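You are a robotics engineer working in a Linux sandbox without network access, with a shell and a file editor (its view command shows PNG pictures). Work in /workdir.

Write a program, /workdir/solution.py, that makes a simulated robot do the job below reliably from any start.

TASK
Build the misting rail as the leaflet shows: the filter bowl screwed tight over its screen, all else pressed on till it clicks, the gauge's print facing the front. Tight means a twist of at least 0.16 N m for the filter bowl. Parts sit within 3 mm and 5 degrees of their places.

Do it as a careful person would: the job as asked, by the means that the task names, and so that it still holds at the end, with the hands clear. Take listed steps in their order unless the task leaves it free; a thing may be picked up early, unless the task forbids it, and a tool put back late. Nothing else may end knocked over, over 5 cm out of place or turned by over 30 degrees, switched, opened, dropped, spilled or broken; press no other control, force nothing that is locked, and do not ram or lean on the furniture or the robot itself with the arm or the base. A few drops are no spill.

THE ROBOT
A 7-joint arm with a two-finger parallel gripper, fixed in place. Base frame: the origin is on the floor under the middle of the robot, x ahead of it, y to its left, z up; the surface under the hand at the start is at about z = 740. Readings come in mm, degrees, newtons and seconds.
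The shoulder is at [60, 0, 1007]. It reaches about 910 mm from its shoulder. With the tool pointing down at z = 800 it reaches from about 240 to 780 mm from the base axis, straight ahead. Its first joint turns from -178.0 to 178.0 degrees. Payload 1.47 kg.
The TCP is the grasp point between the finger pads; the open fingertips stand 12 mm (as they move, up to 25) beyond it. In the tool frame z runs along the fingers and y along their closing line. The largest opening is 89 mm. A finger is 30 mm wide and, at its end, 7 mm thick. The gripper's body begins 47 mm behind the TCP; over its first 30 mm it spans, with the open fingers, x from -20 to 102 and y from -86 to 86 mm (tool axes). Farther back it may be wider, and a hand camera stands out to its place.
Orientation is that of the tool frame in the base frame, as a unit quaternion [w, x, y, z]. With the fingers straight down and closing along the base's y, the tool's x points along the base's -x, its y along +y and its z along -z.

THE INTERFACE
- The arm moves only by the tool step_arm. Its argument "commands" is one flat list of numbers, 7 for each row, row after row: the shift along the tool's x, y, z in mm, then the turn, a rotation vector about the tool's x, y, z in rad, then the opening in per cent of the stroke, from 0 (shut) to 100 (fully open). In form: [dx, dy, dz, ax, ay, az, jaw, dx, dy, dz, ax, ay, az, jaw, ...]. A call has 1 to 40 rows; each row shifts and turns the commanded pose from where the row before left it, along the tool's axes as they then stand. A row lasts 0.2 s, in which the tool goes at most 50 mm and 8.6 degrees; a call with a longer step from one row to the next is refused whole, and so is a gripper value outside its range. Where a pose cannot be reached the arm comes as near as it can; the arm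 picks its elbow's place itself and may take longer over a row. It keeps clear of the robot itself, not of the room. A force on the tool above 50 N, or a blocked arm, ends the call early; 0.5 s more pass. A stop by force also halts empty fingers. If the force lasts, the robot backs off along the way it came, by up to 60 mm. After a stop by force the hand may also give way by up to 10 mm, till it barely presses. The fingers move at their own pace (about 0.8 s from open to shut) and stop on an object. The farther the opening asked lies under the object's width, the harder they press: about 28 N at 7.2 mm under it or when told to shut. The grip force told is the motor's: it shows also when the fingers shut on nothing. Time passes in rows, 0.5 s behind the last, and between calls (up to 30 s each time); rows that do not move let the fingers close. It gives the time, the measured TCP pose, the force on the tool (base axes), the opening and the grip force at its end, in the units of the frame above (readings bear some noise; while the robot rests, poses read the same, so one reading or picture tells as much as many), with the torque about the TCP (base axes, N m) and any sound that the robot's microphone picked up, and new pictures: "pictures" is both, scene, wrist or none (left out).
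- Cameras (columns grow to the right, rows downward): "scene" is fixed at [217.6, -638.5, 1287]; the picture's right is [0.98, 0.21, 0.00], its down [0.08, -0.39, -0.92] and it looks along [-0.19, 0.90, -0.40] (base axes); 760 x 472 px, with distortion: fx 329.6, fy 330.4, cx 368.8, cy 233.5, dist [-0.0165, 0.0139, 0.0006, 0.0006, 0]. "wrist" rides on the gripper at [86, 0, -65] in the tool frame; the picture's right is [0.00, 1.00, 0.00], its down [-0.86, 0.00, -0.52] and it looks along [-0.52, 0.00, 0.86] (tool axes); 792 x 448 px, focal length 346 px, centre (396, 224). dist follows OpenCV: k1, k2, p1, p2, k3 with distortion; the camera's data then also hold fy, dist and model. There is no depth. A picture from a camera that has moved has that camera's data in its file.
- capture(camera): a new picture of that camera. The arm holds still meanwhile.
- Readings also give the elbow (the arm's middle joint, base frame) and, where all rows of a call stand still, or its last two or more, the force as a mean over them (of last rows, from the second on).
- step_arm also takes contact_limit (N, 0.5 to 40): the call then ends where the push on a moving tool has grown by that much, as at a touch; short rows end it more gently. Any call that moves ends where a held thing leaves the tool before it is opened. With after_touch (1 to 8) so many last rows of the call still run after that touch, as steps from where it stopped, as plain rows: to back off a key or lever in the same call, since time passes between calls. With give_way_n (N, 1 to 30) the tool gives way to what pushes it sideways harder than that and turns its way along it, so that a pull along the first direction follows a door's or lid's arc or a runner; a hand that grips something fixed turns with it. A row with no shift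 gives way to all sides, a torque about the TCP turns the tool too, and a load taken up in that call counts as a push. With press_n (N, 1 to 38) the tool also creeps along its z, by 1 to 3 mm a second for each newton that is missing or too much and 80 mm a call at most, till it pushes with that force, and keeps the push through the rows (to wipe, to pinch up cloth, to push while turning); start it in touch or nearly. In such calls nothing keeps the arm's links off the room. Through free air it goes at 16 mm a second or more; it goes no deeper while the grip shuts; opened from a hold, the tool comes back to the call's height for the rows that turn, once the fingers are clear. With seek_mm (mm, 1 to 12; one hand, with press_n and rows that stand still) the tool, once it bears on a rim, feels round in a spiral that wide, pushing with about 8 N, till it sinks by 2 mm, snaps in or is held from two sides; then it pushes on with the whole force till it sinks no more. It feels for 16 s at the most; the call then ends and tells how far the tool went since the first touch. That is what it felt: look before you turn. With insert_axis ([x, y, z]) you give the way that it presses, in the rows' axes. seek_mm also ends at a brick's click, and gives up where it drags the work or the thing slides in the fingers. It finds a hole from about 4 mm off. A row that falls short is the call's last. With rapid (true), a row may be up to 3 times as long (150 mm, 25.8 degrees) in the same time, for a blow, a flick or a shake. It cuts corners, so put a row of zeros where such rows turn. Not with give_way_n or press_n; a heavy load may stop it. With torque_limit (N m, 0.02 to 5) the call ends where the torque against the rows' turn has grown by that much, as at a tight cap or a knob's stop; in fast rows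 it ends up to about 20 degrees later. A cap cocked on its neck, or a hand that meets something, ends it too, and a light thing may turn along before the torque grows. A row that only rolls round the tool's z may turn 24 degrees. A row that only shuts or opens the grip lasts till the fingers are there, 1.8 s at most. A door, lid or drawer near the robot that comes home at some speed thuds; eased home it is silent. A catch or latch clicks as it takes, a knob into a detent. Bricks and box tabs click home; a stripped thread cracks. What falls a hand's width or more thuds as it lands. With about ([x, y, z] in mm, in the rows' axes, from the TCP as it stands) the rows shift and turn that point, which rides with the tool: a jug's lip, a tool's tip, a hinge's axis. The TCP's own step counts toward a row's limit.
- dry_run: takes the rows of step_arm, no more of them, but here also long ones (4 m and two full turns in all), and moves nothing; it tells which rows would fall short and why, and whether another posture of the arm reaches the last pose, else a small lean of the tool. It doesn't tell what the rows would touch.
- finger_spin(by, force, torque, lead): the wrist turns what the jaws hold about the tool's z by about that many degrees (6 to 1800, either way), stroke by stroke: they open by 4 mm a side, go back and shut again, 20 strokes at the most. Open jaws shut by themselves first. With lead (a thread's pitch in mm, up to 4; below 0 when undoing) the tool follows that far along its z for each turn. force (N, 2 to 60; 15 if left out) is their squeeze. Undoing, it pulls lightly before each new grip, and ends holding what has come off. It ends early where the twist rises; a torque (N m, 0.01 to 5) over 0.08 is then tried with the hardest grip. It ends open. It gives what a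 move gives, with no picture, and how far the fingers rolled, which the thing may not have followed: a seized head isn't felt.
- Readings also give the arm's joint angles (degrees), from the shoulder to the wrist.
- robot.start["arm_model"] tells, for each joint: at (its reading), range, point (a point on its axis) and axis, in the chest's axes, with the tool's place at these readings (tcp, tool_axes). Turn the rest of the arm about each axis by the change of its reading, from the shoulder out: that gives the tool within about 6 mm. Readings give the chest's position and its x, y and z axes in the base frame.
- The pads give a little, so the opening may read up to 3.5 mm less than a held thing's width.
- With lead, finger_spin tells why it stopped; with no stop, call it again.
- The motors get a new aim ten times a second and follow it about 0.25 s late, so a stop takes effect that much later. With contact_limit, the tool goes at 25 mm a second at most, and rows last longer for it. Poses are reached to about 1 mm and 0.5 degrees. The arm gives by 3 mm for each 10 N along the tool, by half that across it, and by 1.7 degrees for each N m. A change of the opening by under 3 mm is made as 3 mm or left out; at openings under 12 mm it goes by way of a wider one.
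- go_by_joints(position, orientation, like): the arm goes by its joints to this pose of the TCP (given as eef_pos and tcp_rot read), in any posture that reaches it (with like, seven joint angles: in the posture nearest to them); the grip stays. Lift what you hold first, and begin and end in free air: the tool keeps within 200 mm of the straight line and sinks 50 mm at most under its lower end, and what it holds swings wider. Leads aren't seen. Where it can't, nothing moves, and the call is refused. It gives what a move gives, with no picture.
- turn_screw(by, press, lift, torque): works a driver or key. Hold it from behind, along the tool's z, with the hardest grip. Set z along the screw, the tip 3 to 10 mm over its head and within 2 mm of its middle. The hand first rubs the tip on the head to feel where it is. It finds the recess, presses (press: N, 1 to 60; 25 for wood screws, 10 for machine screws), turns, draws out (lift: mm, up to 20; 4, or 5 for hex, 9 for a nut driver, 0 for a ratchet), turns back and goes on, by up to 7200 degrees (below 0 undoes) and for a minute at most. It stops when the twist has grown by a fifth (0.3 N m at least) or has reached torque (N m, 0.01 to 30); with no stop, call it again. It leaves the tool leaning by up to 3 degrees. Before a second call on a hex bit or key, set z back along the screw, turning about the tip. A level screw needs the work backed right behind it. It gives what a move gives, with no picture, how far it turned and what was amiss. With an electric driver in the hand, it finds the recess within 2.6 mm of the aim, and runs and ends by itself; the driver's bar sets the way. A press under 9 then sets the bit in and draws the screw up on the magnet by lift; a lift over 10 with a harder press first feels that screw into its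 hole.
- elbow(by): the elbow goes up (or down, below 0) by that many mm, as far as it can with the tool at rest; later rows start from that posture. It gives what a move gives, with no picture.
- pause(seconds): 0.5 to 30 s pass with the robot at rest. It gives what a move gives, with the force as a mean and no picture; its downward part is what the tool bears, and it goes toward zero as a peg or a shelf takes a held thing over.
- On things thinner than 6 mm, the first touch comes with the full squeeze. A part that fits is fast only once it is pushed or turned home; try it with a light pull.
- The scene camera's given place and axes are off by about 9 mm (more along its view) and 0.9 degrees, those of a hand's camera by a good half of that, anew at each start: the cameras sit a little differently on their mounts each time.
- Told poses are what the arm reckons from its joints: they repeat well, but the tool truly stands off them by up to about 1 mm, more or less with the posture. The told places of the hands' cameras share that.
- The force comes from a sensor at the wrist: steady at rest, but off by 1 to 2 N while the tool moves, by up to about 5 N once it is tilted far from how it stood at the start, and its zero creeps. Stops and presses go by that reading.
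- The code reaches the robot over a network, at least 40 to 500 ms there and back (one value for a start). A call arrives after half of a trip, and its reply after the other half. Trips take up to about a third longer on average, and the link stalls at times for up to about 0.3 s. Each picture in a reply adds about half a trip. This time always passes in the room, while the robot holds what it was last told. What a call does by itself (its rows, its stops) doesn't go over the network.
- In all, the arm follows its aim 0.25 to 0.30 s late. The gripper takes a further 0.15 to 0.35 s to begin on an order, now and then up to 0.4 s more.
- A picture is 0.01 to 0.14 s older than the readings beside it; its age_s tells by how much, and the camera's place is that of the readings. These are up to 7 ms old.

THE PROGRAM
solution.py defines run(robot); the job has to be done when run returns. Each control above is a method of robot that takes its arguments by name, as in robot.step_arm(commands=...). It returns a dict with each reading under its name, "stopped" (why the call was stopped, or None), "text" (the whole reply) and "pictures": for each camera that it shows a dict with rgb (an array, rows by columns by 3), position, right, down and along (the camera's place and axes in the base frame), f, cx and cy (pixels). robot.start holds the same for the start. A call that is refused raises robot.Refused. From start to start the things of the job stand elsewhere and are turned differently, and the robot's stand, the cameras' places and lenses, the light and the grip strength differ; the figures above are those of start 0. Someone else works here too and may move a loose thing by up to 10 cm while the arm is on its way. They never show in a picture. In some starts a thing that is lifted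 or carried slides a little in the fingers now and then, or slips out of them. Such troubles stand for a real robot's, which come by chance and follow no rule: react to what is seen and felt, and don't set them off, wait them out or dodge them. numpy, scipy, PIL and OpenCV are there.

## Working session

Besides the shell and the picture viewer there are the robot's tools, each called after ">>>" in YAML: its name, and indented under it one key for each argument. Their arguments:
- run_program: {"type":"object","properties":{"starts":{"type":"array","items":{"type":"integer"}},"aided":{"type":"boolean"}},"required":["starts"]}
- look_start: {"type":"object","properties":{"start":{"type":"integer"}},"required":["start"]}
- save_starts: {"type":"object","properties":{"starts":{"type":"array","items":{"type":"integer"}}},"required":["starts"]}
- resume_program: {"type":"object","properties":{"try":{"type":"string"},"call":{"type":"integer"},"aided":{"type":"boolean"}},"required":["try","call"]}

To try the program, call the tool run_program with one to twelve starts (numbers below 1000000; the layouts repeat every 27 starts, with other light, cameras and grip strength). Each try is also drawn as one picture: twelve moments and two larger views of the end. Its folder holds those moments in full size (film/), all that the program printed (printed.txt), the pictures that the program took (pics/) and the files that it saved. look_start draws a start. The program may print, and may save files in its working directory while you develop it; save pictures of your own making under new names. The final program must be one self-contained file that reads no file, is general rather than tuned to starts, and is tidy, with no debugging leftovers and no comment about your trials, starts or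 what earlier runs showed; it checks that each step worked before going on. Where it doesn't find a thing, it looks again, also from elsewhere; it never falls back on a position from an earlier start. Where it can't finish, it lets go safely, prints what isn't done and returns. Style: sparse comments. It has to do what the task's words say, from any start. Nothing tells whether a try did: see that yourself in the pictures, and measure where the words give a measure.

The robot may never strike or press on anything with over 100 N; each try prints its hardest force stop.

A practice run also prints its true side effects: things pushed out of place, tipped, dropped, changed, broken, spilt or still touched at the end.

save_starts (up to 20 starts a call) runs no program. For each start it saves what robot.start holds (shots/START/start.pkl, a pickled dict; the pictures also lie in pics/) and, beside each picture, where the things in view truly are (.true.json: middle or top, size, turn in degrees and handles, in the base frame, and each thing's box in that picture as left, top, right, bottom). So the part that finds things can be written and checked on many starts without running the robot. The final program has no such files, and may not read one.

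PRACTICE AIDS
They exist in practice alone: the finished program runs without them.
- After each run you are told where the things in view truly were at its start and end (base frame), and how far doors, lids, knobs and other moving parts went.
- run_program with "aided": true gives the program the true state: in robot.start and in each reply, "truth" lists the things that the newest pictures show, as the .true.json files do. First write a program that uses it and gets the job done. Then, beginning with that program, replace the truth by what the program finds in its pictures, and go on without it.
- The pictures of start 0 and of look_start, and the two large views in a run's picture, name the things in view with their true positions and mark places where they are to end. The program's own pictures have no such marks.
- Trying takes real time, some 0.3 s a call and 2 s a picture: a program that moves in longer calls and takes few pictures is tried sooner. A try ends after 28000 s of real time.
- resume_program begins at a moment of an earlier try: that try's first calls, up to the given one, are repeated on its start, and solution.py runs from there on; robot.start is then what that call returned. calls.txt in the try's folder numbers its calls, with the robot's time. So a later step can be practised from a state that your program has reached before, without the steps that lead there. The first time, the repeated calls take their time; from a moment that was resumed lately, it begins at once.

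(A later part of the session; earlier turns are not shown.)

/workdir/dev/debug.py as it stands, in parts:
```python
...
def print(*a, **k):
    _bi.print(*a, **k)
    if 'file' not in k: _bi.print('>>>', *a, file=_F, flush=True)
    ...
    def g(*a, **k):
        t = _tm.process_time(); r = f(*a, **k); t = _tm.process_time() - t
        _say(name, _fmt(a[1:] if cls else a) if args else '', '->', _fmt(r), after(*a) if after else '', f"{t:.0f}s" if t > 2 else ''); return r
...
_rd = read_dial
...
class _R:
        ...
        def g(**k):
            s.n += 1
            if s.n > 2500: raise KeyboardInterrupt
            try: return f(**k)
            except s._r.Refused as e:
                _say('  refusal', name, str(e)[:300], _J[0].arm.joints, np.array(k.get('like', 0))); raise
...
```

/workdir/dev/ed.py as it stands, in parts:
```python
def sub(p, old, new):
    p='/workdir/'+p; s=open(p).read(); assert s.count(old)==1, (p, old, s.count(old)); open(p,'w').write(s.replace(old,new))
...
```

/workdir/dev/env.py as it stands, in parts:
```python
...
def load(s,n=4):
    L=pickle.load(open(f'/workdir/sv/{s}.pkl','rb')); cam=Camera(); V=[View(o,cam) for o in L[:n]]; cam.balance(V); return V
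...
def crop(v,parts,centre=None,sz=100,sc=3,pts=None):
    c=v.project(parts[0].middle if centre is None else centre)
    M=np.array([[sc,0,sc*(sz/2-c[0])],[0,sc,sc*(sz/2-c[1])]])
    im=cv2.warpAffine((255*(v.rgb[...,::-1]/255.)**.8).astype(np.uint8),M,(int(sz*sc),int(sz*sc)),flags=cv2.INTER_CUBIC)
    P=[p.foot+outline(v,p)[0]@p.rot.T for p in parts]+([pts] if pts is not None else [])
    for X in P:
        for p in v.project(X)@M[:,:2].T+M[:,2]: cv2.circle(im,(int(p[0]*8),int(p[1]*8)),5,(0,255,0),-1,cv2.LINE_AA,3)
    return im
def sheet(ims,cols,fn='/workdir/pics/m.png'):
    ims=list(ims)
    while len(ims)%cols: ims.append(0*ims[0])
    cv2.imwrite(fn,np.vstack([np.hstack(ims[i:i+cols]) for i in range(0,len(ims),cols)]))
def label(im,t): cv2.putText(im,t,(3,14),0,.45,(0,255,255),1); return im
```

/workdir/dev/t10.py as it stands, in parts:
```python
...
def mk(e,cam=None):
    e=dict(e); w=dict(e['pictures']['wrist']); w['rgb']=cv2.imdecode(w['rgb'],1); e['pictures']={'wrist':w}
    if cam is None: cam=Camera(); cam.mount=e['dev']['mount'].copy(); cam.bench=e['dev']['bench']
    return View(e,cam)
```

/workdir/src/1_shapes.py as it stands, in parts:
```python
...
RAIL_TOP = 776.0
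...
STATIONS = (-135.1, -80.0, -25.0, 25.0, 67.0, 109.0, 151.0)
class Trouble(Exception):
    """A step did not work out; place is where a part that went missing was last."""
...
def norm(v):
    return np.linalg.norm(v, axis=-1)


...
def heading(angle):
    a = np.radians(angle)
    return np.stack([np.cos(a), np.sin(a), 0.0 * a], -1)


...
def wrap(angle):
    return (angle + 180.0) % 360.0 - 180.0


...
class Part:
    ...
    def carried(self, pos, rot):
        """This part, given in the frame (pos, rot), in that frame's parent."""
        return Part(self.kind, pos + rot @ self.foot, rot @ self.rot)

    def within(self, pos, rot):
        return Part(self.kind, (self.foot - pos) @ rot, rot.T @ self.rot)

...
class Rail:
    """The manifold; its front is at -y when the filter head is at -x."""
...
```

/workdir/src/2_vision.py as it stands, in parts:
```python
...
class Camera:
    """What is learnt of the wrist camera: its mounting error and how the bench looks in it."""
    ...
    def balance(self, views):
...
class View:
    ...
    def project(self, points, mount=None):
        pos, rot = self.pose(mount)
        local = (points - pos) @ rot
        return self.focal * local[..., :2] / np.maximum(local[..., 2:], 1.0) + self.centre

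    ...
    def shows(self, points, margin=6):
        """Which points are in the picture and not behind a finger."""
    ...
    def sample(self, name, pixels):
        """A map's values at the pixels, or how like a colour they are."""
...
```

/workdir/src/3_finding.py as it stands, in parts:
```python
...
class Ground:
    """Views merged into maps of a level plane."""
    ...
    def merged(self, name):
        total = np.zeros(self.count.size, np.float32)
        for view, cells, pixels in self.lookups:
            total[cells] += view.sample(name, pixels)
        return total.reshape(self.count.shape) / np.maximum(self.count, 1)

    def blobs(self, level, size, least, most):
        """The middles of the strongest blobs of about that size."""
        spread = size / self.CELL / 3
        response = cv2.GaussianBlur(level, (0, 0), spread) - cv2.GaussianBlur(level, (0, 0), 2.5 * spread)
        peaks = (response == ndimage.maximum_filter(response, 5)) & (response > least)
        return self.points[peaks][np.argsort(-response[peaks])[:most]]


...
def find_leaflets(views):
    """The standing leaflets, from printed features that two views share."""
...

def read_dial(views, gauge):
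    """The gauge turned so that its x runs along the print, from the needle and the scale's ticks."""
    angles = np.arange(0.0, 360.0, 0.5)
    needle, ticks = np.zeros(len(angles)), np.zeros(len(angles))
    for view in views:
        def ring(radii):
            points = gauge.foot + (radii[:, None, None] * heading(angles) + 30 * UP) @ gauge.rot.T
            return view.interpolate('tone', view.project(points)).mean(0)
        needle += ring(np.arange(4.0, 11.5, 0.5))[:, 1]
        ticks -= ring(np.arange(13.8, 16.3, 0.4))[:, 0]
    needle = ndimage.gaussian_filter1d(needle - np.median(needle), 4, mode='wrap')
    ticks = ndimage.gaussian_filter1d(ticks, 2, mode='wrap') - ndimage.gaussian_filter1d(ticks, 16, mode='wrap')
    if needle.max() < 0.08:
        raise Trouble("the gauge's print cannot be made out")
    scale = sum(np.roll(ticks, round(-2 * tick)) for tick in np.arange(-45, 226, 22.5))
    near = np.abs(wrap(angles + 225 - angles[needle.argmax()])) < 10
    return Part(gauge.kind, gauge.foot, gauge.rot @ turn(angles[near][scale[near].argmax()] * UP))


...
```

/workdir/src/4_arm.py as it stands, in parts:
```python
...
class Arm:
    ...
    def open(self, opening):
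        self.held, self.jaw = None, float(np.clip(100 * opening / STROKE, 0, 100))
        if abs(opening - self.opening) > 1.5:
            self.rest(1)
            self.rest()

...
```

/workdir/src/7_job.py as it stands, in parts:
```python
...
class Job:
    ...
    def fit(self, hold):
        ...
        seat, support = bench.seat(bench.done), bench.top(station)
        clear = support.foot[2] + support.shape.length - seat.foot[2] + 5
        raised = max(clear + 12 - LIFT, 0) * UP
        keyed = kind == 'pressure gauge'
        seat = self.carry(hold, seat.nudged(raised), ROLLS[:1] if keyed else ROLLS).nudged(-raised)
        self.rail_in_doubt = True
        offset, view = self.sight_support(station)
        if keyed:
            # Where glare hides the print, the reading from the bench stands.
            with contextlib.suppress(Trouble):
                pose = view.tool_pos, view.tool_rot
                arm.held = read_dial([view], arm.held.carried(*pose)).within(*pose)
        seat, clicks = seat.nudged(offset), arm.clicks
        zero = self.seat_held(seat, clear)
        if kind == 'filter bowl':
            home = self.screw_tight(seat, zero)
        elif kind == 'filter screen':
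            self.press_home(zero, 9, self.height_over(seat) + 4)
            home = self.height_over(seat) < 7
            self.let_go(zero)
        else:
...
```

```bash
cd /workdir && cat src/6_bench.py; cat dev/t10.py; cat dev/debug.py; cat dev/ed.py; cat dev/env.py
```

```text
# The leaflet's steps: the part, its station, and its height over the manifold.
STEPS = (('filter screen', 0, 8), ('filter bowl', 0, 1), ('valve wheel', 1, 0), ('pressure gauge', 2, 0),
         ('short riser', 4, 0), ('short riser', 5, 0), ('long riser', 3, 0), ('long riser', 6, 0),
         ('orange nozzle', 4, 55), ('orange nozzle', 5, 55), ('blue nozzle', 3, 95), ('blue nozzle', 6, 95))

# What it costs a plan to move another part out of the way, and to set a part down for a new grip.
MOVABLE, REGRIP = 25.0, 3.0
DRAG = 45.0


def alike(part, other):
    return part.kind == other.kind and norm(part.middle - other.middle) < 15


def unread(part):
    """The gauge goes to its seat only from where it stands with its print up."""
    return np.inf if 'gauge' in part.kind and part.axis[2] < 0.9 else 0.0


class Bench:
    """What is known of the things on the bench, and the plans that follow from it."""

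    def __init__(self, kin):
        self.kin = kin
        self.leaflets, self.rail, self.strip, self.clutter = [], None, None, None
        self.loose, self.doubted, self.balked, self.dragged, self.done = [], [], [], [], 0
        self.spots, self.border = np.zeros((0, 3)), None

    def seat(self, step):
        kind, station, height = STEPS[step]
        return Part(kind, self.rail.stations[station].foot + height * UP, self.rail.rot)

    def fitted(self):
        return [self.seat(step) for step in range(self.done)]

    def top(self, station):
        """The uppermost thing at a station."""
        return [self.rail.stations[station],
                *(self.seat(step) for step in range(self.done) if STEPS[step][1] == station)][-1]

    def mark(self, station):
        """What to look for at a station."""
        top = self.top(station)
        if 'riser' not in top.kind:
            return top
        tip = f'{top.kind} tip'
        return Part(tip, top.foot + (top.shape.length - SHAPES[tip].length) * UP, top.rot)

    def blocks(self):
        return self.leaflets + [self.rail.plate, self.rail.body, self.rail.inlet]

    def fixed(self):
        rail = self.rail.solids + self.fitted() if self.rail else []
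        return self.leaflets + rail + (self.strip.solids if self.strip else [])

    def solids(self, but=None):
        return self.fixed() + [p for p in self.loose if p is not but] + ([self.clutter] if self.clutter else [])

    def obstacles(self, but=None, loose=np.inf):
        return ([(solid, np.inf) for solid in self.fixed()] + [(self.clutter, 12.0)]
                + [(part, loose) for part in self.loose if part is not but])

    def missing(self):
        kinds = [kind for kind, _, _ in STEPS[self.done:]]
        return [kind for kind in dict.fromkeys(kinds) if kinds.count(kind) > sum(p.kind == kind for p in self.loose)]

    def doubt(self, part):
        """What speaks against a find: it was in vain before, was there all along, or lies far from the kit."""
        doubt = 0.06 * sum(alike(part, other) for other in self.doubted)
        doubt += 0.02 * sum(alike(part, other) for other, _ in self.balked + self.dragged)
        if self.clutter:
            doubt += 0.08 * (self.clutter.distance(part.middle) < 2) + max(-self.inland(part.middle) - 120, 0) / 1000
        return doubt

    def candidates(self, views, centre, radius, **how):
        """Pairs of a merit and a missing part that the views may show, the best first."""
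        strip = find_strip(views, self.blocks()) if any('riser' in kind for kind in self.missing()) else None
        if strip and (not self.strip or max(self.strip.board.distance(np.array(strip.pegs))) > 0):
            self.strip = strip
        pegs, board = (self.strip.pegs, [self.strip.board]) if self.strip else ([], [])
        known = self.loose + self.fitted() + board
        found = find_parts(views, self.missing(), centre, radius, self.blocks(), known, pegs, **how)
        found = sorted(((merit - self.doubt(part), part) for merit, part in found), key=lambda f: -f[0])
        return [(merit, part) for i, (merit, part) in enumerate(found) if self.wants(merit, part)
                and not any(alike(part, better) for _, better in found[:i])]

    def all_spots(self, centre):
        """Spots close together on the bench around a centre, and on top of the manifold."""
        grid = [centre + [x, y, 0] for x in range(-108, 109, 36) for y in range(-108, 109, 36)]
        return grid + [self.rail.origin + along * self.rail.rot[:, 0] for along in np.arange(-164.0, 170, 21)]

    def wants(self, merit, part):
        """Whether a find is missing and not a known part; one that is plain to see may have pushed a neighbour."""
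        return part.kind in self.missing() and gap_to(part, self.loose) > (-13 if merit > 0.55 else -5)

    def adopt(self, candidates, least=0.41):
        for merit, part in candidates:
            if merit > least and self.wants(merit, part):
                self.loose.append(part)

    def chart(self, views):
        """Notes the clutter, and the bare spots among the kit's things where a part may be set down."""
        feet = np.array([part.foot[:2] for part in self.loose if 'riser' in part.kind])
        if self.strip and len(feet) == len(self.strip.pegs):
            self.strip = Strip(feet.mean(0), bearing(np.linalg.svd(feet - feet.mean(0))[2][0]))
        self.clutter = Clutter(views, self.fixed() + self.loose)
        corners = [self.rail.plate.corners()] + [p.middle + 25 * heading(np.arange(0.0, 360, 45)) for p in self.loose]
        corners += [self.strip.board.corners()] if self.strip else []
        self.border = ConvexHull(np.vstack(corners)[:, :2]).equations
        ground = Ground(views, BENCH, self.leaflets)
        bare = (ground.merged('plain') > 0.45) & (ground.count > 0)
        for thing in self.loose + [self.rail.plate]:
            bare |= thing.distance(ground.points) < 25
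        points = ground.points[::4, ::4][ndimage.distance_transform_edt(bare)[::4, ::4] * ground.CELL > 30]
        self.spots = points[self.inland(points) > 12]

    def inland(self, points):
        """How far the points lie inside the area that the kit covers."""
        return -(points[..., :2] @ self.border[:, :2].T + self.border[:, 2]).max(-1)

    def free_spots(self, part, keep_off=()):
        """A few roomy spots in easy reach, the best first."""
        spots, radius = self.spots, self.kin.radius(self.spots)
        room = np.min([solid.distance(spots + height * UP) for solid in [*self.solids(part), *keep_off]
                       for height in (5, 60)], 0)
        merit = (np.minimum(room, 75) + np.minimum(self.inland(spots), 40) / 2 - norm(spots - part.foot) / 40
                 - np.maximum(np.abs(radius - 500) - 90, 0) / 3)
        chosen = []
        for i in np.argsort(-merit):
            if room[i] > 32 and len(chosen) < 6 and all(norm(spots[i] - spot) > 50 for spot in chosen):
                chosen.append(spots[i])
        return chosen

    def balking(self, part, ways):
        """For each hold and roll, what it costs that the fingers were stopped on much the same way before."""
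        rots = np.array([hold.tool_pose(part, ROLLS)[1] for hold in ways])
        count = sum((rots * rot).sum((2, 3)) > 2.85 for other, rot in self.balked if alike(part, other))
        return np.where(count > 1, np.inf, 6.0 * count)

    def plan(self, part, seat=None, keep_off=()):
        """How to take a part to its seat, or without one just out of the way.

        Gives the hold, its roll and posture at the part, and where to set the part down for another grip;
        or None if there is no way.
        """
        ways = holds(part.kind)
        firmness = np.array([hold.cost for hold in ways])

        def costs(pose):
            return grasp_costs(self.kin, pose, ways, self.obstacles(part))[0]

        source, above = grasp_costs(self.kin, part, ways, self.obstacles(part, MOVABLE))
        source += firmness[:, None] + self.balking(part, ways)
        ending = np.where([hold.skew for hold in ways], np.inf, 0.0)[:, None]
        best, stops, there = (np.full_like(source, np.inf), None), [], np.zeros((0, len(ways)))
        if seat:
            ending = costs(seat) + np.array([fitting_cost(hold) for hold in ways])[:, None]
            best = source + unread(part) + (ending if 'gauge' in part.kind else ending.min(1, keepdims=True)), None
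        axes = [UP] + ([] if part.axis[2] > 0.9 else list(heading(np.arange(0.0, 360.0, 45.0))))
        for spot in self.free_spots(part, keep_off):
            if best[0].min() < source.min() + (10 if best[1] else 7):
                break
            stops += [resting(part.kind, spot, axis) for axis in axes]
            there = np.vstack([there] + [costs(stop).min(1) for stop in stops[len(there):]])
            again = REGRIP + there + firmness
            onward = (again + ending.min(1)).min(1) + [unread(stop) for stop in stops]
            for _ in range(2):
                onward = np.minimum(onward, (again[:, None] + there + onward[:, None]).min((1, 2)))
            best = min([best] + [(source + (cost + rest)[:, None], stop) for stop, cost, rest in zip(stops, there, onward)],
                       key=lambda plan: plan[0].min())
        total, stop = best
        if np.isinf(total.min()):
            return None
        way, roll = np.unravel_index(total.argmin(), total.shape)
        return ways[way], ROLLS[roll], above[way, roll], stop

    def plan_touch(self, part, ways, points, rolls=ROLLS):
        """How the shut fingertips get onto a point of the part and on to the others: cost, posture above, pose."""
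        points = [Part(part.kind, point, np.eye(3)) for point in points]
        costs, postures = zip(*(grasp_costs(self.kin, point, ways, self.obstacles(part), rolls) for point in points))
        cost = np.max(costs, 0) + [[hold.cost] for hold in ways]
        way, roll = np.unravel_index(cost.argmin(), cost.shape)
        return cost.min(), postures[0][way, roll], ways[way].tool_pose(points[0], rolls[roll])

    def plan_drag(self, part):
        """How to roll a part into the open under the fingertips: posture above, pose and shift; or None.

        Their leading edge is best the lowest, so that the rest stays clear of what the part lies against.
        """
        ways = [touch_hold(part.kind, -side * dip, side * 11, abs(dip - 20) / 5, 90 + side * 90)
                for dip in (-15, 0, 15, 25) for side in (1, -1)]
        ways += [touch_hold(part.kind, lean, x, 12, spin + about) for about in (0, 180)
                 for lean, x, spin in ((-20, 11, 90), (20, -11, 90), (35, -11, 90), (60, -15, 0))]
        spheres, options = part_spheres(part), []
        for along, yaw in itertools.product((0, -0.3, 0.3), np.arange(0.0, 360.0, 15.0)):
            line = part.middle + along * part.shape.length * part.axis + np.arange(80.0)[:, None] * UP
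            top, shift = line[part.distance(line) <= 0][-1], DRAG * heading(yaw)
            cost, *plan = self.plan_touch(part, ways, [top - UP, top + shift - 3 * UP], turn(yaw * UP)[None])
            path = spheres[:, :3] + np.array([0.2, 0.4, 0.8])[:, None, None] * shift
            room = clearance(path, spheres[:, 3], self.solids(part), 25).mean()
            tried = sum(alike(part, other) and norm(shift - earlier) < 15 for other, earlier in self.dragged)
            cost += abs(self.kin.radius(top + shift) - 500) / 30 - room
            cost += 15 * (abs(along) + abs(heading(yaw) @ part.axis) + tried)
            options.append((cost, *plan, shift))
        cost, *plan = min(options, key=lambda option: option[0])
        on_peg = part.axis[2] > 0.9 and part.lowest > BENCH + 10
        return None if np.isinf(cost) or on_peg else plan

    def plan_slide(self, reach):
        """The shift that brings the filter head within reach, and the space that the manifold sweeps."""
        rail, line = self.rail, np.arange(-160.0, 161.0, 5.0)
        shifts = np.stack([*np.meshgrid(line, line), np.zeros((len(line),) * 2)], -1).reshape(-1, 3)
        shifts = shifts[self.kin.radius(rail.stations[0].foot + shifts) < reach]
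        edge = [(x, y, -30) for x in np.linspace(-167, 177, 24) for y in (-40, 40)]
        edge += [(x, y, -30) for x in (-167, 177) for y in (-20, 0, 20)] + [(-183, 0, -18)]
        edge = rail.origin + np.array(edge) @ rail.rot.T
        swept = (edge + shifts[:, None, None] * np.linspace(0.2, 1, 7)[:, None, None]).reshape(len(shifts), -1, 3)
        cost = norm(shifts) / 15 + np.maximum(self.kin.radius(rail.stations[-1].foot + shifts) - reach, 0) / 15
        cost += np.maximum(-self.inland(edge + shifts[:, None]).min(1) - 10, 0) / 3
        for solid in self.leaflets + [self.clutter] + ([self.strip.board] if self.strip else []):
            gap = solid.distance(swept).min(1)
            cost += np.where(gap > min(8, solid.distance(edge).min()), np.maximum(20 - gap, 0) / 5, 60)
        gaps = [part.distance(swept).min(1) for part in self.loose]
        cost += sum(6.0 * (gap < 22) for gap in gaps)
        if cost.min() >= 60:
            raise Trouble('the manifold cannot be drawn nearer')
        best = cost.argmin()
        shift = shifts[best] @ rail.rot
        area = Block(rail.origin, rail.rot, rail.plate.low + np.minimum(shift, 0), rail.plate.high + np.maximum(shift, 0))
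        return shifts[best], [part for part, gap in zip(self.loose, gaps) if gap[best] < 22], area
exec(open('/workdir/dev/env.py').read())
def mk(e,cam=None):
    e=dict(e); w=dict(e['pictures']['wrist']); w['rgb']=cv2.imdecode(w['rgb'],1); e['pictures']={'wrist':w}
    if cam is None: cam=Camera(); cam.mount=e['dev']['mount'].copy(); cam.bench=e['dev']['bench']
    return View(e,cam)


import pickle as _pk, time as _tm, traceback as _tb
np.set_printoptions(precision=1, suppress=True, linewidth=200)
_LOG, _J = [], []
_F = open('log.txt', 'w')
def _say(*a): print(f"[{_J[0].arm.clock:.0f}]", *a, flush=True, file=_F)
import builtins as _bi
def print(*a, **k):
    _bi.print(*a, **k)
    if 'file' not in k: _bi.print('>>>', *a, file=_F, flush=True)
def _fmt(x):
    if isinstance(x, Part): return f"{x.kind}@{x.foot.round(1)}" + ('' if x.axis[2] > .9999 else f"/{x.axis.round(2).tolist()}")
    if isinstance(x, Hold): return f"hold({'skew ' if x.skew else ''}{x.lean:.0f},w{x.width:.0f},c{x.cost:.1f})"
    if isinstance(x, (tuple, list)): return '(' + ' '.join(_fmt(y) for y in x) + ')'
    if isinstance(x, np.ndarray): return str(x.round(1)) if x.ndim == 1 and len(x) < 4 else '.'
    if isinstance(x, (float, np.floating)): return f"{x:.2f}"
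    return str(x) if isinstance(x, (int, str, bool, np.bool_)) or x is None else '.'
_note = Arm.note
def _n(self, reply):
    self.clock = reply['clock']
    if _J and (reply.get('heard') or (reply.get('stopped') and 'changed by as much' not in reply['stopped'])): _say('   !', reply.get('heard'), reply.get('stopped'))
    if _J and self.held and reply['gripper_width'] < self.held_width - 6:
        _say('  LOST', self.held.kind, 'from', self.pos, 'at', np.array(reply['eef_pos']), [f.name for f in _tb.extract_stack()[-8:-1]], reply['text'][-300:].replace('\n', ' | '))
    return _note(self, reply)
Arm.note = _n
_rest = Arm.rest
def _r(self, rows=2, **o):
    reply = _rest(self, rows, **o)
    if o.get('pictures'):
        e = {k: v for k, v in reply.items() if k != 'text'}; e['pictures'] = {'wrist': dict(reply['pictures']['wrist'])}
        e['pictures']['wrist']['rgb'] = cv2.imencode('.png', reply['pictures']['wrist']['rgb'])[1]
        h = self.held; b = _J[0].bench
        e['dev'] = dict(held=h and (h.kind, h.foot, h.rot), mount=self.camera.mount.copy(), bench=self.camera.bench, done=b.done, rail=b.rail and b.rail.pose,
                        loose=[(p.kind, p.foot, p.rot) for p in b.loose], who=[f.name for f in _tb.extract_stack()[-7:-1]])
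        _LOG.append(e); self.npic = len(_LOG) - 1
        if h and reply.get('truth'):
            w = h.carried(self.pos, self.rot); T = reply['truth']; T = T['things'] if isinstance(T, dict) else T
            T = [t for t in T if t['name'] == h.kind]
            if T:
                t = min(T, key=lambda t: norm(np.array(t['centre']) - w.middle)); d = np.array(t['centre']) - w.middle
                _say(f"  TRUTH #{self.npic} {h.kind} d(tool) {d @ self.rot} dz {d[2]:.1f} tilt {t['tilt']} (thought {np.degrees(np.arccos(np.clip(w.axis[2], -1, 1))):.0f}) lean {Hold(h, 0).lean:.0f}")
    return reply
Arm.rest = _r
def _trace(cls, name, args=True, after=None):
    f = getattr(cls, name) if cls else globals()[name]
    def g(*a, **k):
        t = _tm.process_time(); r = f(*a, **k); t = _tm.process_time() - t
        _say(name, _fmt(a[1:] if cls else a) if args else '', '->', _fmt(r), after(*a) if after else '', f"{t:.0f}s" if t > 2 else ''); return r
    setattr(cls, name, g) if cls else globals().__setitem__(name, g)
_trace(Job, 'survey', after=lambda j: f"rail {j.bench.rail.pose} mount {j.arm.camera.mount} lf {len(j.bench.leaflets)//2} spots {len(j.bench.spots)} missing {j.bench.missing()}")
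_trace(Bench, 'plan'); _trace(Bench, 'plan_drag'); _trace(Job, 'touch'); _trace(Bench, 'plan_slide'); _trace(Job, 'locate_rail', after=lambda j: j.bench.rail.pose)
_trace(Bench, 'adopt', False, after=lambda b, *a: b.missing()); _trace(Job, 'examine', after=lambda *a: f'#{_J[0].arm.npic}')
_trace(None, 'sight', False, after=lambda *a: f"#{_J[0].arm.npic}")
_sh = sight_held
def sight_held(views, held):
    r = _sh(views, held); view = views[0]
    _say(f"  held #{_J[0].arm.npic} n{len(views)} m{rate([view], r.carried(view.tool_pos, view.tool_rot)):.2f} dmid(tool) {r.middle - held.middle} tip {Hold(r, 0).lean - Hold(held, 0).lean:.1f}"); return r
_rd = read_dial
def read_dial(views, g):
    r = _rd(views, g); _say(f"  dial {bearing(r.rot[:, 0]):.1f} (was {bearing(g.rot[:, 0]):.1f})"); return r
_trace(Job, 'sight_support', False); _trace(Job, 'press_on_top', False); _trace(Job, 'screw_tight', False, after=lambda j, *a: j.arm.pos[2] - LIFT)
_trace(Job, 'set_down', False, after=lambda j, *a: _fmt(j.bench.loose[-1]))
_shut = Arm.shut
def _s(self): _shut(self); _say('  shut', self.opening)
Arm.shut = _s
_feel = Arm.feel
def _f(self, pos, *a, **k):
    r = _feel(self, pos, *a, **k)
    if r or norm(self.pos - pos) > 1.5 or self.held: _say('  feel', r, 'left', self.pos - pos, 'F', self.force)
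    return r
Arm.feel = _f
_bear = Arm.bear
def _b(self, force, zero, *a):
    p, t = self.pos, self.clock; _bear(self, force, zero, *a)
    _say(f'  bear {force}: moved', self.pos - p, 'F', self.force - zero, f'{self.clock - t:.0f}s')
Arm.bear = _b
_trace(Job, 'caught', False, after=lambda j, *a: f"z {j.arm.held.carried(j.arm.pos, j.arm.rot).foot[2]:.1f}"); _trace(Job, 'put_back')
_seat = Job.seat_held
def _sd(self, seat, *a):
    r = _seat(self, seat, *a); self.aimed = seat; return r
Job.seat_held = _sd
_lg = Job.let_go
def _l(self, zero):
    a = self.arm; _bear(a, .5, zero)
    if getattr(self, 'aimed', None) and a.held:
        d = a.held.carried(a.pos, a.rot).foot - self.aimed.foot; lv = np.cross(a.rot[:, 1], UP)
        _say(f"  LANDED {a.held.kind} lean {Hold(a.held, 0).lean:.0f} err x {d @ lv:.1f} y {d @ a.rot[:, 1]:.1f} z {d[2]:.1f}"); self.aimed = None
    _lg(self, zero)
Job.let_go = _l
_call = Arm.call
def _c(self, control, **a):
    z = self.pos[2]; r = _call(self, control, **a)
    if control == 'finger_spin': _say('  spin', a, f'z {z:.1f} -> {self.pos[2]:.1f}', {k: v for k, v in r.items() if k not in ('text', 'joint angles', 'chest axes', 'chest position', 'elbow', 'eef_pos', 'tcp_rot', 'truth', 'pictures', 'clock')})
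    return r
Arm.call = _c
_ph = Job.press_home
def _p(self, zero, force, depth):
    _say(f'  press from depth allowance {depth:.1f}'); return _ph(self, zero, force, depth)
Job.press_home = _p
_gl = Arm.glide
def _g(self, pos, rot=None, stride=15.0):
    return _gl(self, pos, rot, stride)
Arm.glide = _g
_init = Job.__init__
class _R:
    def __init__(s, robot): s._r = robot; s.n = 0
    def __getattr__(s, name):
        f = getattr(s._r, name)
        if name in ('start', 'Refused'): return f
        def g(**k):
            s.n += 1
            if s.n > 2500: raise KeyboardInterrupt
            try: return f(**k)
            except s._r.Refused as e:
                _say('  refusal', name, str(e)[:300], _J[0].arm.joints, np.array(k.get('like', 0))); raise
        return g
def _i(self, robot): _init(self, _R(robot)); _J[:] = [self]; _LOG.clear()
Job.__init__ = _i
_run = run
def run(robot):
    try: _run(robot)
    except BaseException: print(_tb.format_exc())
    finally:
        _pk.dump(_LOG, open('L.pkl', 'wb')); _say('END done', _J[0].bench.done, 'cpu', round(_tm.process_time()))
def sub(p, old, new):
    p='/workdir/'+p; s=open(p).read(); assert s.count(old)==1, (p, old, s.count(old)); open(p,'w').write(s.replace(old,new))
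def between(p, a, b, new):
    p='/workdir/'+p; s=open(p).read(); i=s.index(a); j=s.index(b,i) if b else len(s); open(p,'w').write(s[:i]+new+s[j:])
S,V,F,A,G,B,J,D='src/1_shapes.py src/2_vision.py src/3_finding.py src/4_arm.py src/5_grasps.py src/6_bench.py src/7_job.py dev/debug.py'.split()
import glob,pickle,sys,time
for f in sorted(glob.glob('/workdir/src/*.py')): exec(compile(open(f).read(),f,'exec'))
np.set_printoptions(precision=2,suppress=True,linewidth=200)
TR=pickle.load(open('/workdir/sv/truth.pkl','rb'))
def load(s,n=4):
    L=pickle.load(open(f'/workdir/sv/{s}.pkl','rb')); cam=Camera(); V=[View(o,cam) for o in L[:n]]; cam.balance(V); return V
def tpart(t):
    ax=UP if t.get('tilt',0)<45 else heading(t['yaw'])
    return resting(t['name'],np.array(t['centre']),ax,PEG_FOOT if 'riser' in t['name'] and t['centre'][2]>780 else BENCH)
def trail(s):
    m=[t for t in TR[s] if t['name']=='mist manifold'][0]; c=np.array(m['centre'])+3.2*heading(m['yaw']); return Rail(c[0],c[1],m['yaw'])
def crop(v,parts,centre=None,sz=100,sc=3,pts=None):
    c=v.project(parts[0].middle if centre is None else centre)
    M=np.array([[sc,0,sc*(sz/2-c[0])],[0,sc,sc*(sz/2-c[1])]])
    im=cv2.warpAffine((255*(v.rgb[...,::-1]/255.)**.8).astype(np.uint8),M,(int(sz*sc),int(sz*sc)),flags=cv2.INTER_CUBIC)
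    P=[p.foot+outline(v,p)[0]@p.rot.T for p in parts]+([pts] if pts is not None else [])
    for X in P:
        for p in v.project(X)@M[:,:2].T+M[:,2]: cv2.circle(im,(int(p[0]*8),int(p[1]*8)),5,(0,255,0),-1,cv2.LINE_AA,3)
    return im
def sheet(ims,cols,fn='/workdir/pics/m.png'):
    ims=list(ims)
    while len(ims)%cols: ims.append(0*ims[0])
    cv2.imwrite(fn,np.vstack([np.hstack(ims[i:i+cols]) for i in range(0,len(ims),cols)]))
def label(im,t): cv2.putText(im,t,(3,14),0,.45,(0,255,255),1); return im
```

```bash
cd /workdir && cat > /tmp/e.py <<'EOF'
exec(open('/workdir/dev/ed.py').read())
sub(F,'''def read_dial(views, gauge):
    """The gauge turned so that its x runs along the print, from the needle and the scale's ticks."""
''','''def read_dial(views, gauge, roughly_known=False):
    """The gauge turned so that its x runs along the print: roughly by the needle, finely by the scale's ticks."""
''')
sub(F,'''    if needle.max() < 0.08:
        raise Trouble("the gauge's print cannot be made out")
    scale = sum(np.roll(ticks, round(-2 * tick)) for tick in np.arange(-45, 226, 22.5))
    near = np.abs(wrap(angles + 225 - angles[needle.argmax()])) < 10
''','''    if needle.max() < 0.08 and not roughly_known:
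        raise Trouble("the gauge's print cannot be made out")
    rough = angles[needle.argmax()] - 225 if needle.max() >= 0.08 else 0.0
    scale = sum(np.roll(ticks, round(-2 * tick)) for tick in np.arange(-45, 226, 22.5))
    near = np.abs(wrap(angles - rough)) < 11
''')
sub(J,'''            # Where glare hides the print, the reading from the bench stands.
            with contextlib.suppress(Trouble):
                pose = view.tool_pos, view.tool_rot
                arm.held = read_dial([view], arm.held.carried(*pose)).within(*pose)
''','''            pose = view.tool_pos, view.tool_rot
            arm.held = read_dial([view], arm.held.carried(*pose), roughly_known=True).within(*pose)
''')
sub(D,'''def read_dial(views, g):
    r = _rd(views, g);''','''def read_dial(views, g, **k):
    r = _rd(views, g, **k);''')
EOF
python3 /tmp/e.py; ls /tmp/sv_*.pkl | wc -l; ls /tmp/gh.pkl; cat > /tmp/a.py <<'EOF'
exec(open('/workdir/dev/t10.py').read())
G=pickle.load(open('/tmp/gh.pkl','rb')); print(type(G),len(G)); g=G[0]; print([type(x) for x in g] if isinstance(g,(tuple,list)) else g.keys())
print([x for x in g if not isinstance(x,dict)])
EOF
python3 /tmp/a.py
```

```text
60
/tmp/gh.pkl
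<class 'list'> 93
[<class 'str'>, <class 'int'>, <class 'dict'>]
['027_start11', 34]
```

```bash
cd /workdir && cat > /tmp/fr.py <<'EOF'
exec(open('/workdir/dev/t10.py').read())
import os
def cands(views, leaflets):
    ground = Ground(views, RAIL_TOP + 7, leaflets)
    odd,dark=ground.merged('odd'),ground.merged('dark')
    return {'od':ground.blobs(odd*dark,26,0.02,200),'half':ground.blobs(odd*(0.4+0.6*dark),26,0.02,200),'o':ground.blobs(odd,26,0.02,200),'sq':ground.blobs(odd*np.sqrt(dark),26,0.02,200)}
out={}
for f in sorted(glob.glob('/tmp/sv_*.pkl'))[int(sys.argv[1])::2]:
    s=int(f[8:-4]); E,pose=pickle.load(open(f,'rb')); cam=Camera(); V=[mk(e,cam) for e in E]; cam.balance(V)
    lf=find_leaflets(V); r=Rail(*pose); head=r.stations[0].foot
    C=cands(V,lf); ranks={}
    for k,c in C.items():
        d=norm(c[:,:2]-head[:2]); i=np.flatnonzero(d<9); ranks[k]=(int(i[0]) if len(i) else -1,len(c))
    yaws, along = np.arange(0.0, 360.0, 1.5), np.array(STATIONS[1:]) - STATIONS[0]
    along = np.r_[along, along - 21]
    res=[]
    for k in ('od','half'):
      R=[]
      for h in C[k][:100]:
        spots = h + heading(yaws)[:, None] * along[:, None]
        total, count = np.zeros(spots.shape[:2]), np.full(spots.shape[:2], 0.5)
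        for view in V:
            shown = view.shows(spots); total += shown * view.sample('speck', view.project(spots)); count += shown
        mean = total / count
        merit = np.sqrt((mean[:, :6] - mean[:, 6:]).clip(0)).mean(1) ** 2
        ok=norm((h-head)[:2])<14 and abs(wrap(yaws[merit.argmax()]-pose[2]))<5
        R.append((merit.max(),ok,h,yaws[merit.argmax()]))
      res.append(f"{k}: true {max([m for m,ok,*_ in R if ok],default=0):.2f} false {max([m for m,ok,*_ in R if not ok],default=0):.2f}")
    print(s,ranks,res,flush=True)
EOF
(python3 /tmp/fr.py 0 > /tmp/fr0.txt &  python3 /tmp/fr.py 1 > /tmp/fr1.txt; wait); cat /tmp/fr0.txt /tmp/fr1.txt | sort -n | tr -d "'"
```

```text
0 {od: (25, 165), half: (-1, 190), o: (-1, 200), sq: (-1, 189)} [od: true 0.84 false 0.20, half: true 0.84 false 0.22]
1 {od: (0, 184), half: (0, 200), o: (2, 200), sq: (0, 194)} [od: true 0.84 false 0.33, half: true 0.84 false 0.39]
2 {od: (9, 141), half: (10, 149), o: (22, 171), sq: (7, 153)} [od: true 0.83 false 0.25, half: true 0.83 false 0.29]
3 {od: (0, 134), half: (0, 170), o: (1, 182), sq: (0, 167)} [od: true 0.86 false 0.17, half: true 0.86 false 0.19]
4 {od: (7, 139), half: (10, 169), o: (43, 182), sq: (7, 163)} [od: true 0.82 false 0.17, half: true 0.82 false 0.26]
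5 {od: (0, 195), half: (0, 200), o: (21, 200), sq: (0, 200)} [od: true 0.68 false 0.30, half: true 0.68 false 0.35]
6 {od: (0, 200), half: (1, 200), o: (12, 200), sq: (0, 200)} [od: true 0.89 false 0.40, half: true 0.89 false 0.40]
7 {od: (1, 185), half: (1, 193), o: (22, 200), sq: (1, 200)} [od: true 0.91 false 0.36, half: true 0.91 false 0.36]
8 {od: (1, 137), half: (1, 153), o: (16, 169), sq: (1, 156)} [od: true 0.88 false 0.29, half: true 0.88 false 0.29]
9 {od: (0, 192), half: (0, 200), o: (4, 200), sq: (0, 200)} [od: true 0.91 false 0.33, half: true 0.91 false 0.26]
10 {od: (1, 200), half: (2, 200), o: (9, 200), sq: (2, 200)} [od: true 0.91 false 0.36, half: true 0.91 false 0.26]
11 {od: (0, 171), half: (1, 184), o: (9, 197), sq: (0, 181)} [od: true 0.92 false 0.54, half: true 0.92 false 0.58]
12 {od: (0, 187), half: (2, 200), o: (13, 200), sq: (0, 200)} [od: true 0.90 false 0.30, half: true 0.90 false 0.39]
13 {od: (1, 200), half: (2, 200), o: (13, 200), sq: (0, 200)} [od: true 0.90 false 0.36, half: true 0.90 false 0.27]
14 {od: (0, 181), half: (0, 200), o: (12, 200), sq: (0, 200)} [od: true 0.91 false 0.35, half: true 0.91 false 0.42]
15 {od: (0, 200), half: (2, 200), o: (22, 200), sq: (1, 200)} [od: true 0.86 false 0.28, half: true 0.86 false 0.24]
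16 {od: (4, 185), half: (4, 200), o: (26, 200), sq: (4, 200)} [od: true 0.89 false 0.34, half: true 0.89 false 0.22]
17 {od: (2, 128), half: (3, 163), o: (8, 180), sq: (1, 157)} [od: true 0.88 false 0.21, half: true 0.88 false 0.17]
18 {od: (4, 188), half: (6, 200), o: (32, 200), sq: (4, 200)} [od: true 0.87 false 0.39, half: true 0.87 false 0.39]
19 {od: (2, 155), half: (5, 182), o: (31, 200), sq: (2, 182)} [od: true 0.82 false 0.19, half: true 0.82 false 0.35]
20 {od: (3, 198), half: (4, 200), o: (11, 200), sq: (3, 200)} [od: true 0.86 false 0.42, half: true 0.87 false 0.38]
22 {od: (0, 180), half: (0, 200), o: (13, 200), sq: (0, 200)} [od: true 0.92 false 0.30, half: true 0.92 false 0.34]
23 {od: (0, 171), half: (1, 188), o: (25, 200), sq: (0, 185)} [od: true 0.90 false 0.50, half: true 0.90 false 0.40]
24 {od: (1, 191), half: (4, 200), o: (37, 200), sq: (0, 200)} [od: true 0.91 false 0.40, half: true 0.91 false 0.40]
25 {od: (0, 167), half: (0, 199), o: (17, 200), sq: (0, 200)} [od: true 0.91 false 0.33, half: true 0.91 false 0.40]
26 {od: (0, 179), half: (0, 197), o: (14, 200), sq: (0, 200)} [od: true 0.90 false 0.37, half: true 0.90 false 0.37]
35 {od: (4, 124), half: (4, 150), o: (16, 153), sq: (3, 145)} [od: true 0.67 false 0.21, half: true 0.67 false 0.21]
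100 {od: (0, 136), half: (5, 165), o: (29, 181), sq: (0, 163)} [od: true 0.88 false 0.22, half: true 0.88 false 0.23]
101 {od: (1, 200), half: (3, 200), o: (15, 200), sq: (1, 200)} [od: true 0.84 false 0.37, half: true 0.84 false 0.35]
102 {od: (2, 190), half: (4, 200), o: (19, 200), sq: (2, 200)} [od: true 0.88 false 0.31, half: true 0.88 false 0.34]
103 {od: (0, 180), half: (0, 189), o: (5, 200), sq: (0, 196)} [od: true 0.85 false 0.48, half: true 0.85 false 0.52]
104 {od: (2, 182), half: (6, 200), o: (43, 200), sq: (2, 194)} [od: true 0.90 false 0.43, half: true 0.90 false 0.30]
105 {od: (-1, 195), half: (-1, 200), o: (-1, 200), sq: (-1, 200)} [od: true 0.90 false 0.40, half: true 0.90 false 0.45]
200 {od: (-1, 200), half: (-1, 200), o: (-1, 200), sq: (-1, 200)} [od: true 0.77 false 0.30, half: true 0.77 false 0.30]
201 {od: (23, 200), half: (17, 200), o: (-1, 200), sq: (14, 200)} [od: true 0.57 false 0.38, half: true 0.57 false 0.41]
202 {od: (23, 191), half: (22, 200), o: (-1, 200), sq: (19, 200)} [od: true 0.69 false 0.34, half: true 0.70 false 0.36]
203 {od: (8, 200), half: (9, 200), o: (24, 200), sq: (8, 200)} [od: true 0.80 false 0.28, half: true 0.84 false 0.26]
204 {od: (2, 200), half: (4, 200), o: (28, 200), sq: (1, 200)} [od: true 0.90 false 0.28, half: true 0.90 false 0.28]
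205 {od: (2, 198), half: (4, 200), o: (24, 200), sq: (1, 200)} [od: true 0.86 false 0.41, half: true 0.86 false 0.29]
206 {od: (9, 121), half: (13, 155), o: (32, 163), sq: (9, 143)} [od: true 0.73 false 0.16, half: true 0.68 false 0.16]
207 {od: (4, 200), half: (10, 200), o: (41, 200), sq: (4, 200)} [od: true 0.90 false 0.44, half: true 0.90 false 0.39]
208 {od: (1, 153), half: (4, 182), o: (23, 200), sq: (1, 179)} [od: true 0.84 false 0.21, half: true 0.84 false 0.29]
209 {od: (0, 200), half: (0, 200), o: (12, 200), sq: (0, 200)} [od: true 0.90 false 0.33, half: true 0.90 false 0.48]
210 {od: (-1, 183), half: (-1, 199), o: (-1, 200), sq: (-1, 200)} [od: true 0.83 false 0.42, half: true 0.00 false 0.87]
211 {od: (-1, 190), half: (-1, 200), o: (-1, 200), sq: (-1, 200)} [od: true 0.88 false 0.36, half: true 0.88 false 0.33]
212 {od: (1, 175), half: (2, 186), o: (37, 191), sq: (1, 188)} [od: true 0.90 false 0.46, half: true 0.90 false 0.37]
213 {od: (5, 177), half: (8, 197), o: (42, 200), sq: (3, 197)} [od: true 0.76 false 0.41, half: true 0.76 false 0.49]
214 {od: (4, 196), half: (9, 200), o: (37, 200), sq: (4, 200)} [od: true 0.70 false 0.47, half: true 0.70 false 0.35]
215 {od: (9, 200), half: (11, 200), o: (34, 200), sq: (7, 200)} [od: true 0.55 false 0.28, half: true 0.55 false 0.23]
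216 {od: (18, 148), half: (21, 176), o: (55, 194), sq: (17, 167)} [od: true 0.87 false 0.28, half: true 0.87 false 0.23]
217 {od: (0, 190), half: (0, 200), o: (6, 200), sq: (0, 200)} [od: true 0.87 false 0.31, half: true 0.87 false 0.41]
218 {od: (3, 156), half: (7, 169), o: (26, 184), sq: (4, 174)} [od: true 0.84 false 0.18, half: true 0.85 false 0.21]
219 {od: (1, 144), half: (0, 170), o: (7, 173), sq: (1, 175)} [od: true 0.91 false 0.30, half: true 0.91 false 0.30]
220 {od: (31, 158), half: (34, 195), o: (49, 200), sq: (29, 186)} [od: true 0.18 false 0.20, half: true 0.17 false 0.15]
221 {od: (0, 184), half: (1, 200), o: (8, 200), sq: (1, 200)} [od: true 0.93 false 0.37, half: true 0.93 false 0.33]
222 {od: (1, 194), half: (1, 200), o: (7, 200), sq: (1, 200)} [od: true 0.81 false 0.30, half: true 0.81 false 0.30]
223 {od: (1, 189), half: (3, 200), o: (27, 200), sq: (1, 200)} [od: true 0.83 false 0.45, half: true 0.83 false 0.42]
224 {od: (-1, 156), half: (-1, 184), o: (-1, 192), sq: (-1, 191)} [od: true 0.75 false 0.19, half: true 0.75 false 0.19]
225 {od: (0, 194), half: (0, 200), o: (4, 200), sq: (0, 200)} [od: true 0.87 false 0.38, half: true 0.88 false 0.29]
235 {od: (1, 137), half: (4, 172), o: (30, 188), sq: (1, 157)} [od: true 0.88 false 0.18, half: true 0.88 false 0.24]
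```

```bash
cd /workdir && cat > /tmp/a.py <<'EOF'
exec(open('/workdir/dev/t10.py').read())
ims=[]
for s in (220,215,201):
    E,pose=pickle.load(open(f'/tmp/sv_{s}.pkl','rb')); cam=Camera(); V=[mk(e,cam) for e in E]; cam.balance(V)
    r=Rail(*pose); pts=np.array([p.middle for p in r.stations])
    vs=[v for v in V if v.shows(pts).sum()>=4]
    for v in vs[:4]:
        print(s,v.shows(pts)*1, v.sample('speck',v.project(pts)), round(norm(v.pose()[0]-r.origin)))
    k=[label(crop(v,[],centre=r.origin,sz=330,sc=1.2,pts=None) if False else cv2.warpAffine(v.rgb[...,::-1],np.array([[1.2,0,200-1.2*v.project(r.origin)[0]],[0,1.2,150-1.2*v.project(r.origin)[1]]]),(400,300)),str(s)) for v in vs[:4]]
    while len(k)<4: k.append(0*k[0])
    ims+=k
sheet(ims,4)
EOF
python3 /tmp/a.py
```

```text
220 [1 1 1 1 1 0 0] [0.   0.24 0.   0.   0.   0.   0.  ] 563
220 [1 1 1 1 1 1 1] [0.   0.35 0.6  0.42 0.52 0.55 1.  ] 434
220 [1 1 1 1 1 1 1] [0.   0.45 1.   0.46 0.07 0.   0.19] 431
220 [0 1 1 1 1 1 1] [0.89 0.   0.   0.09 0.23 0.59 0.78] 558
215 [1 1 1 1 1 1 1] [0. 1. 1. 1. 1. 1. 1.] 465
215 [1 1 1 1 1 1 1] [0.   0.02 0.42 1.   1.   1.   1.  ] 464
215 [0 0 0 1 1 1 1] [0.   0.   0.33 0.   0.   0.   0.  ] 616
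215 [0 0 0 1 1 1 1] [0.76 0.   0.   0.74 1.   1.   1.  ] 512
201 [0 0 1 1 1 1 1] [0. 0. 1. 1. 1. 1. 1.] 592
201 [1 1 1 1 1 1 1] [0.   0.22 0.34 0.01 0.2  0.   0.  ] 463
201 [1 1 1 1 1 1 1] [0. 0. 0. 0. 0. 0. 0.] 508
201 [1 1 1 1 1 0 0] [0.   0.42 0.   0.   0.   0.   0.  ] 501
```

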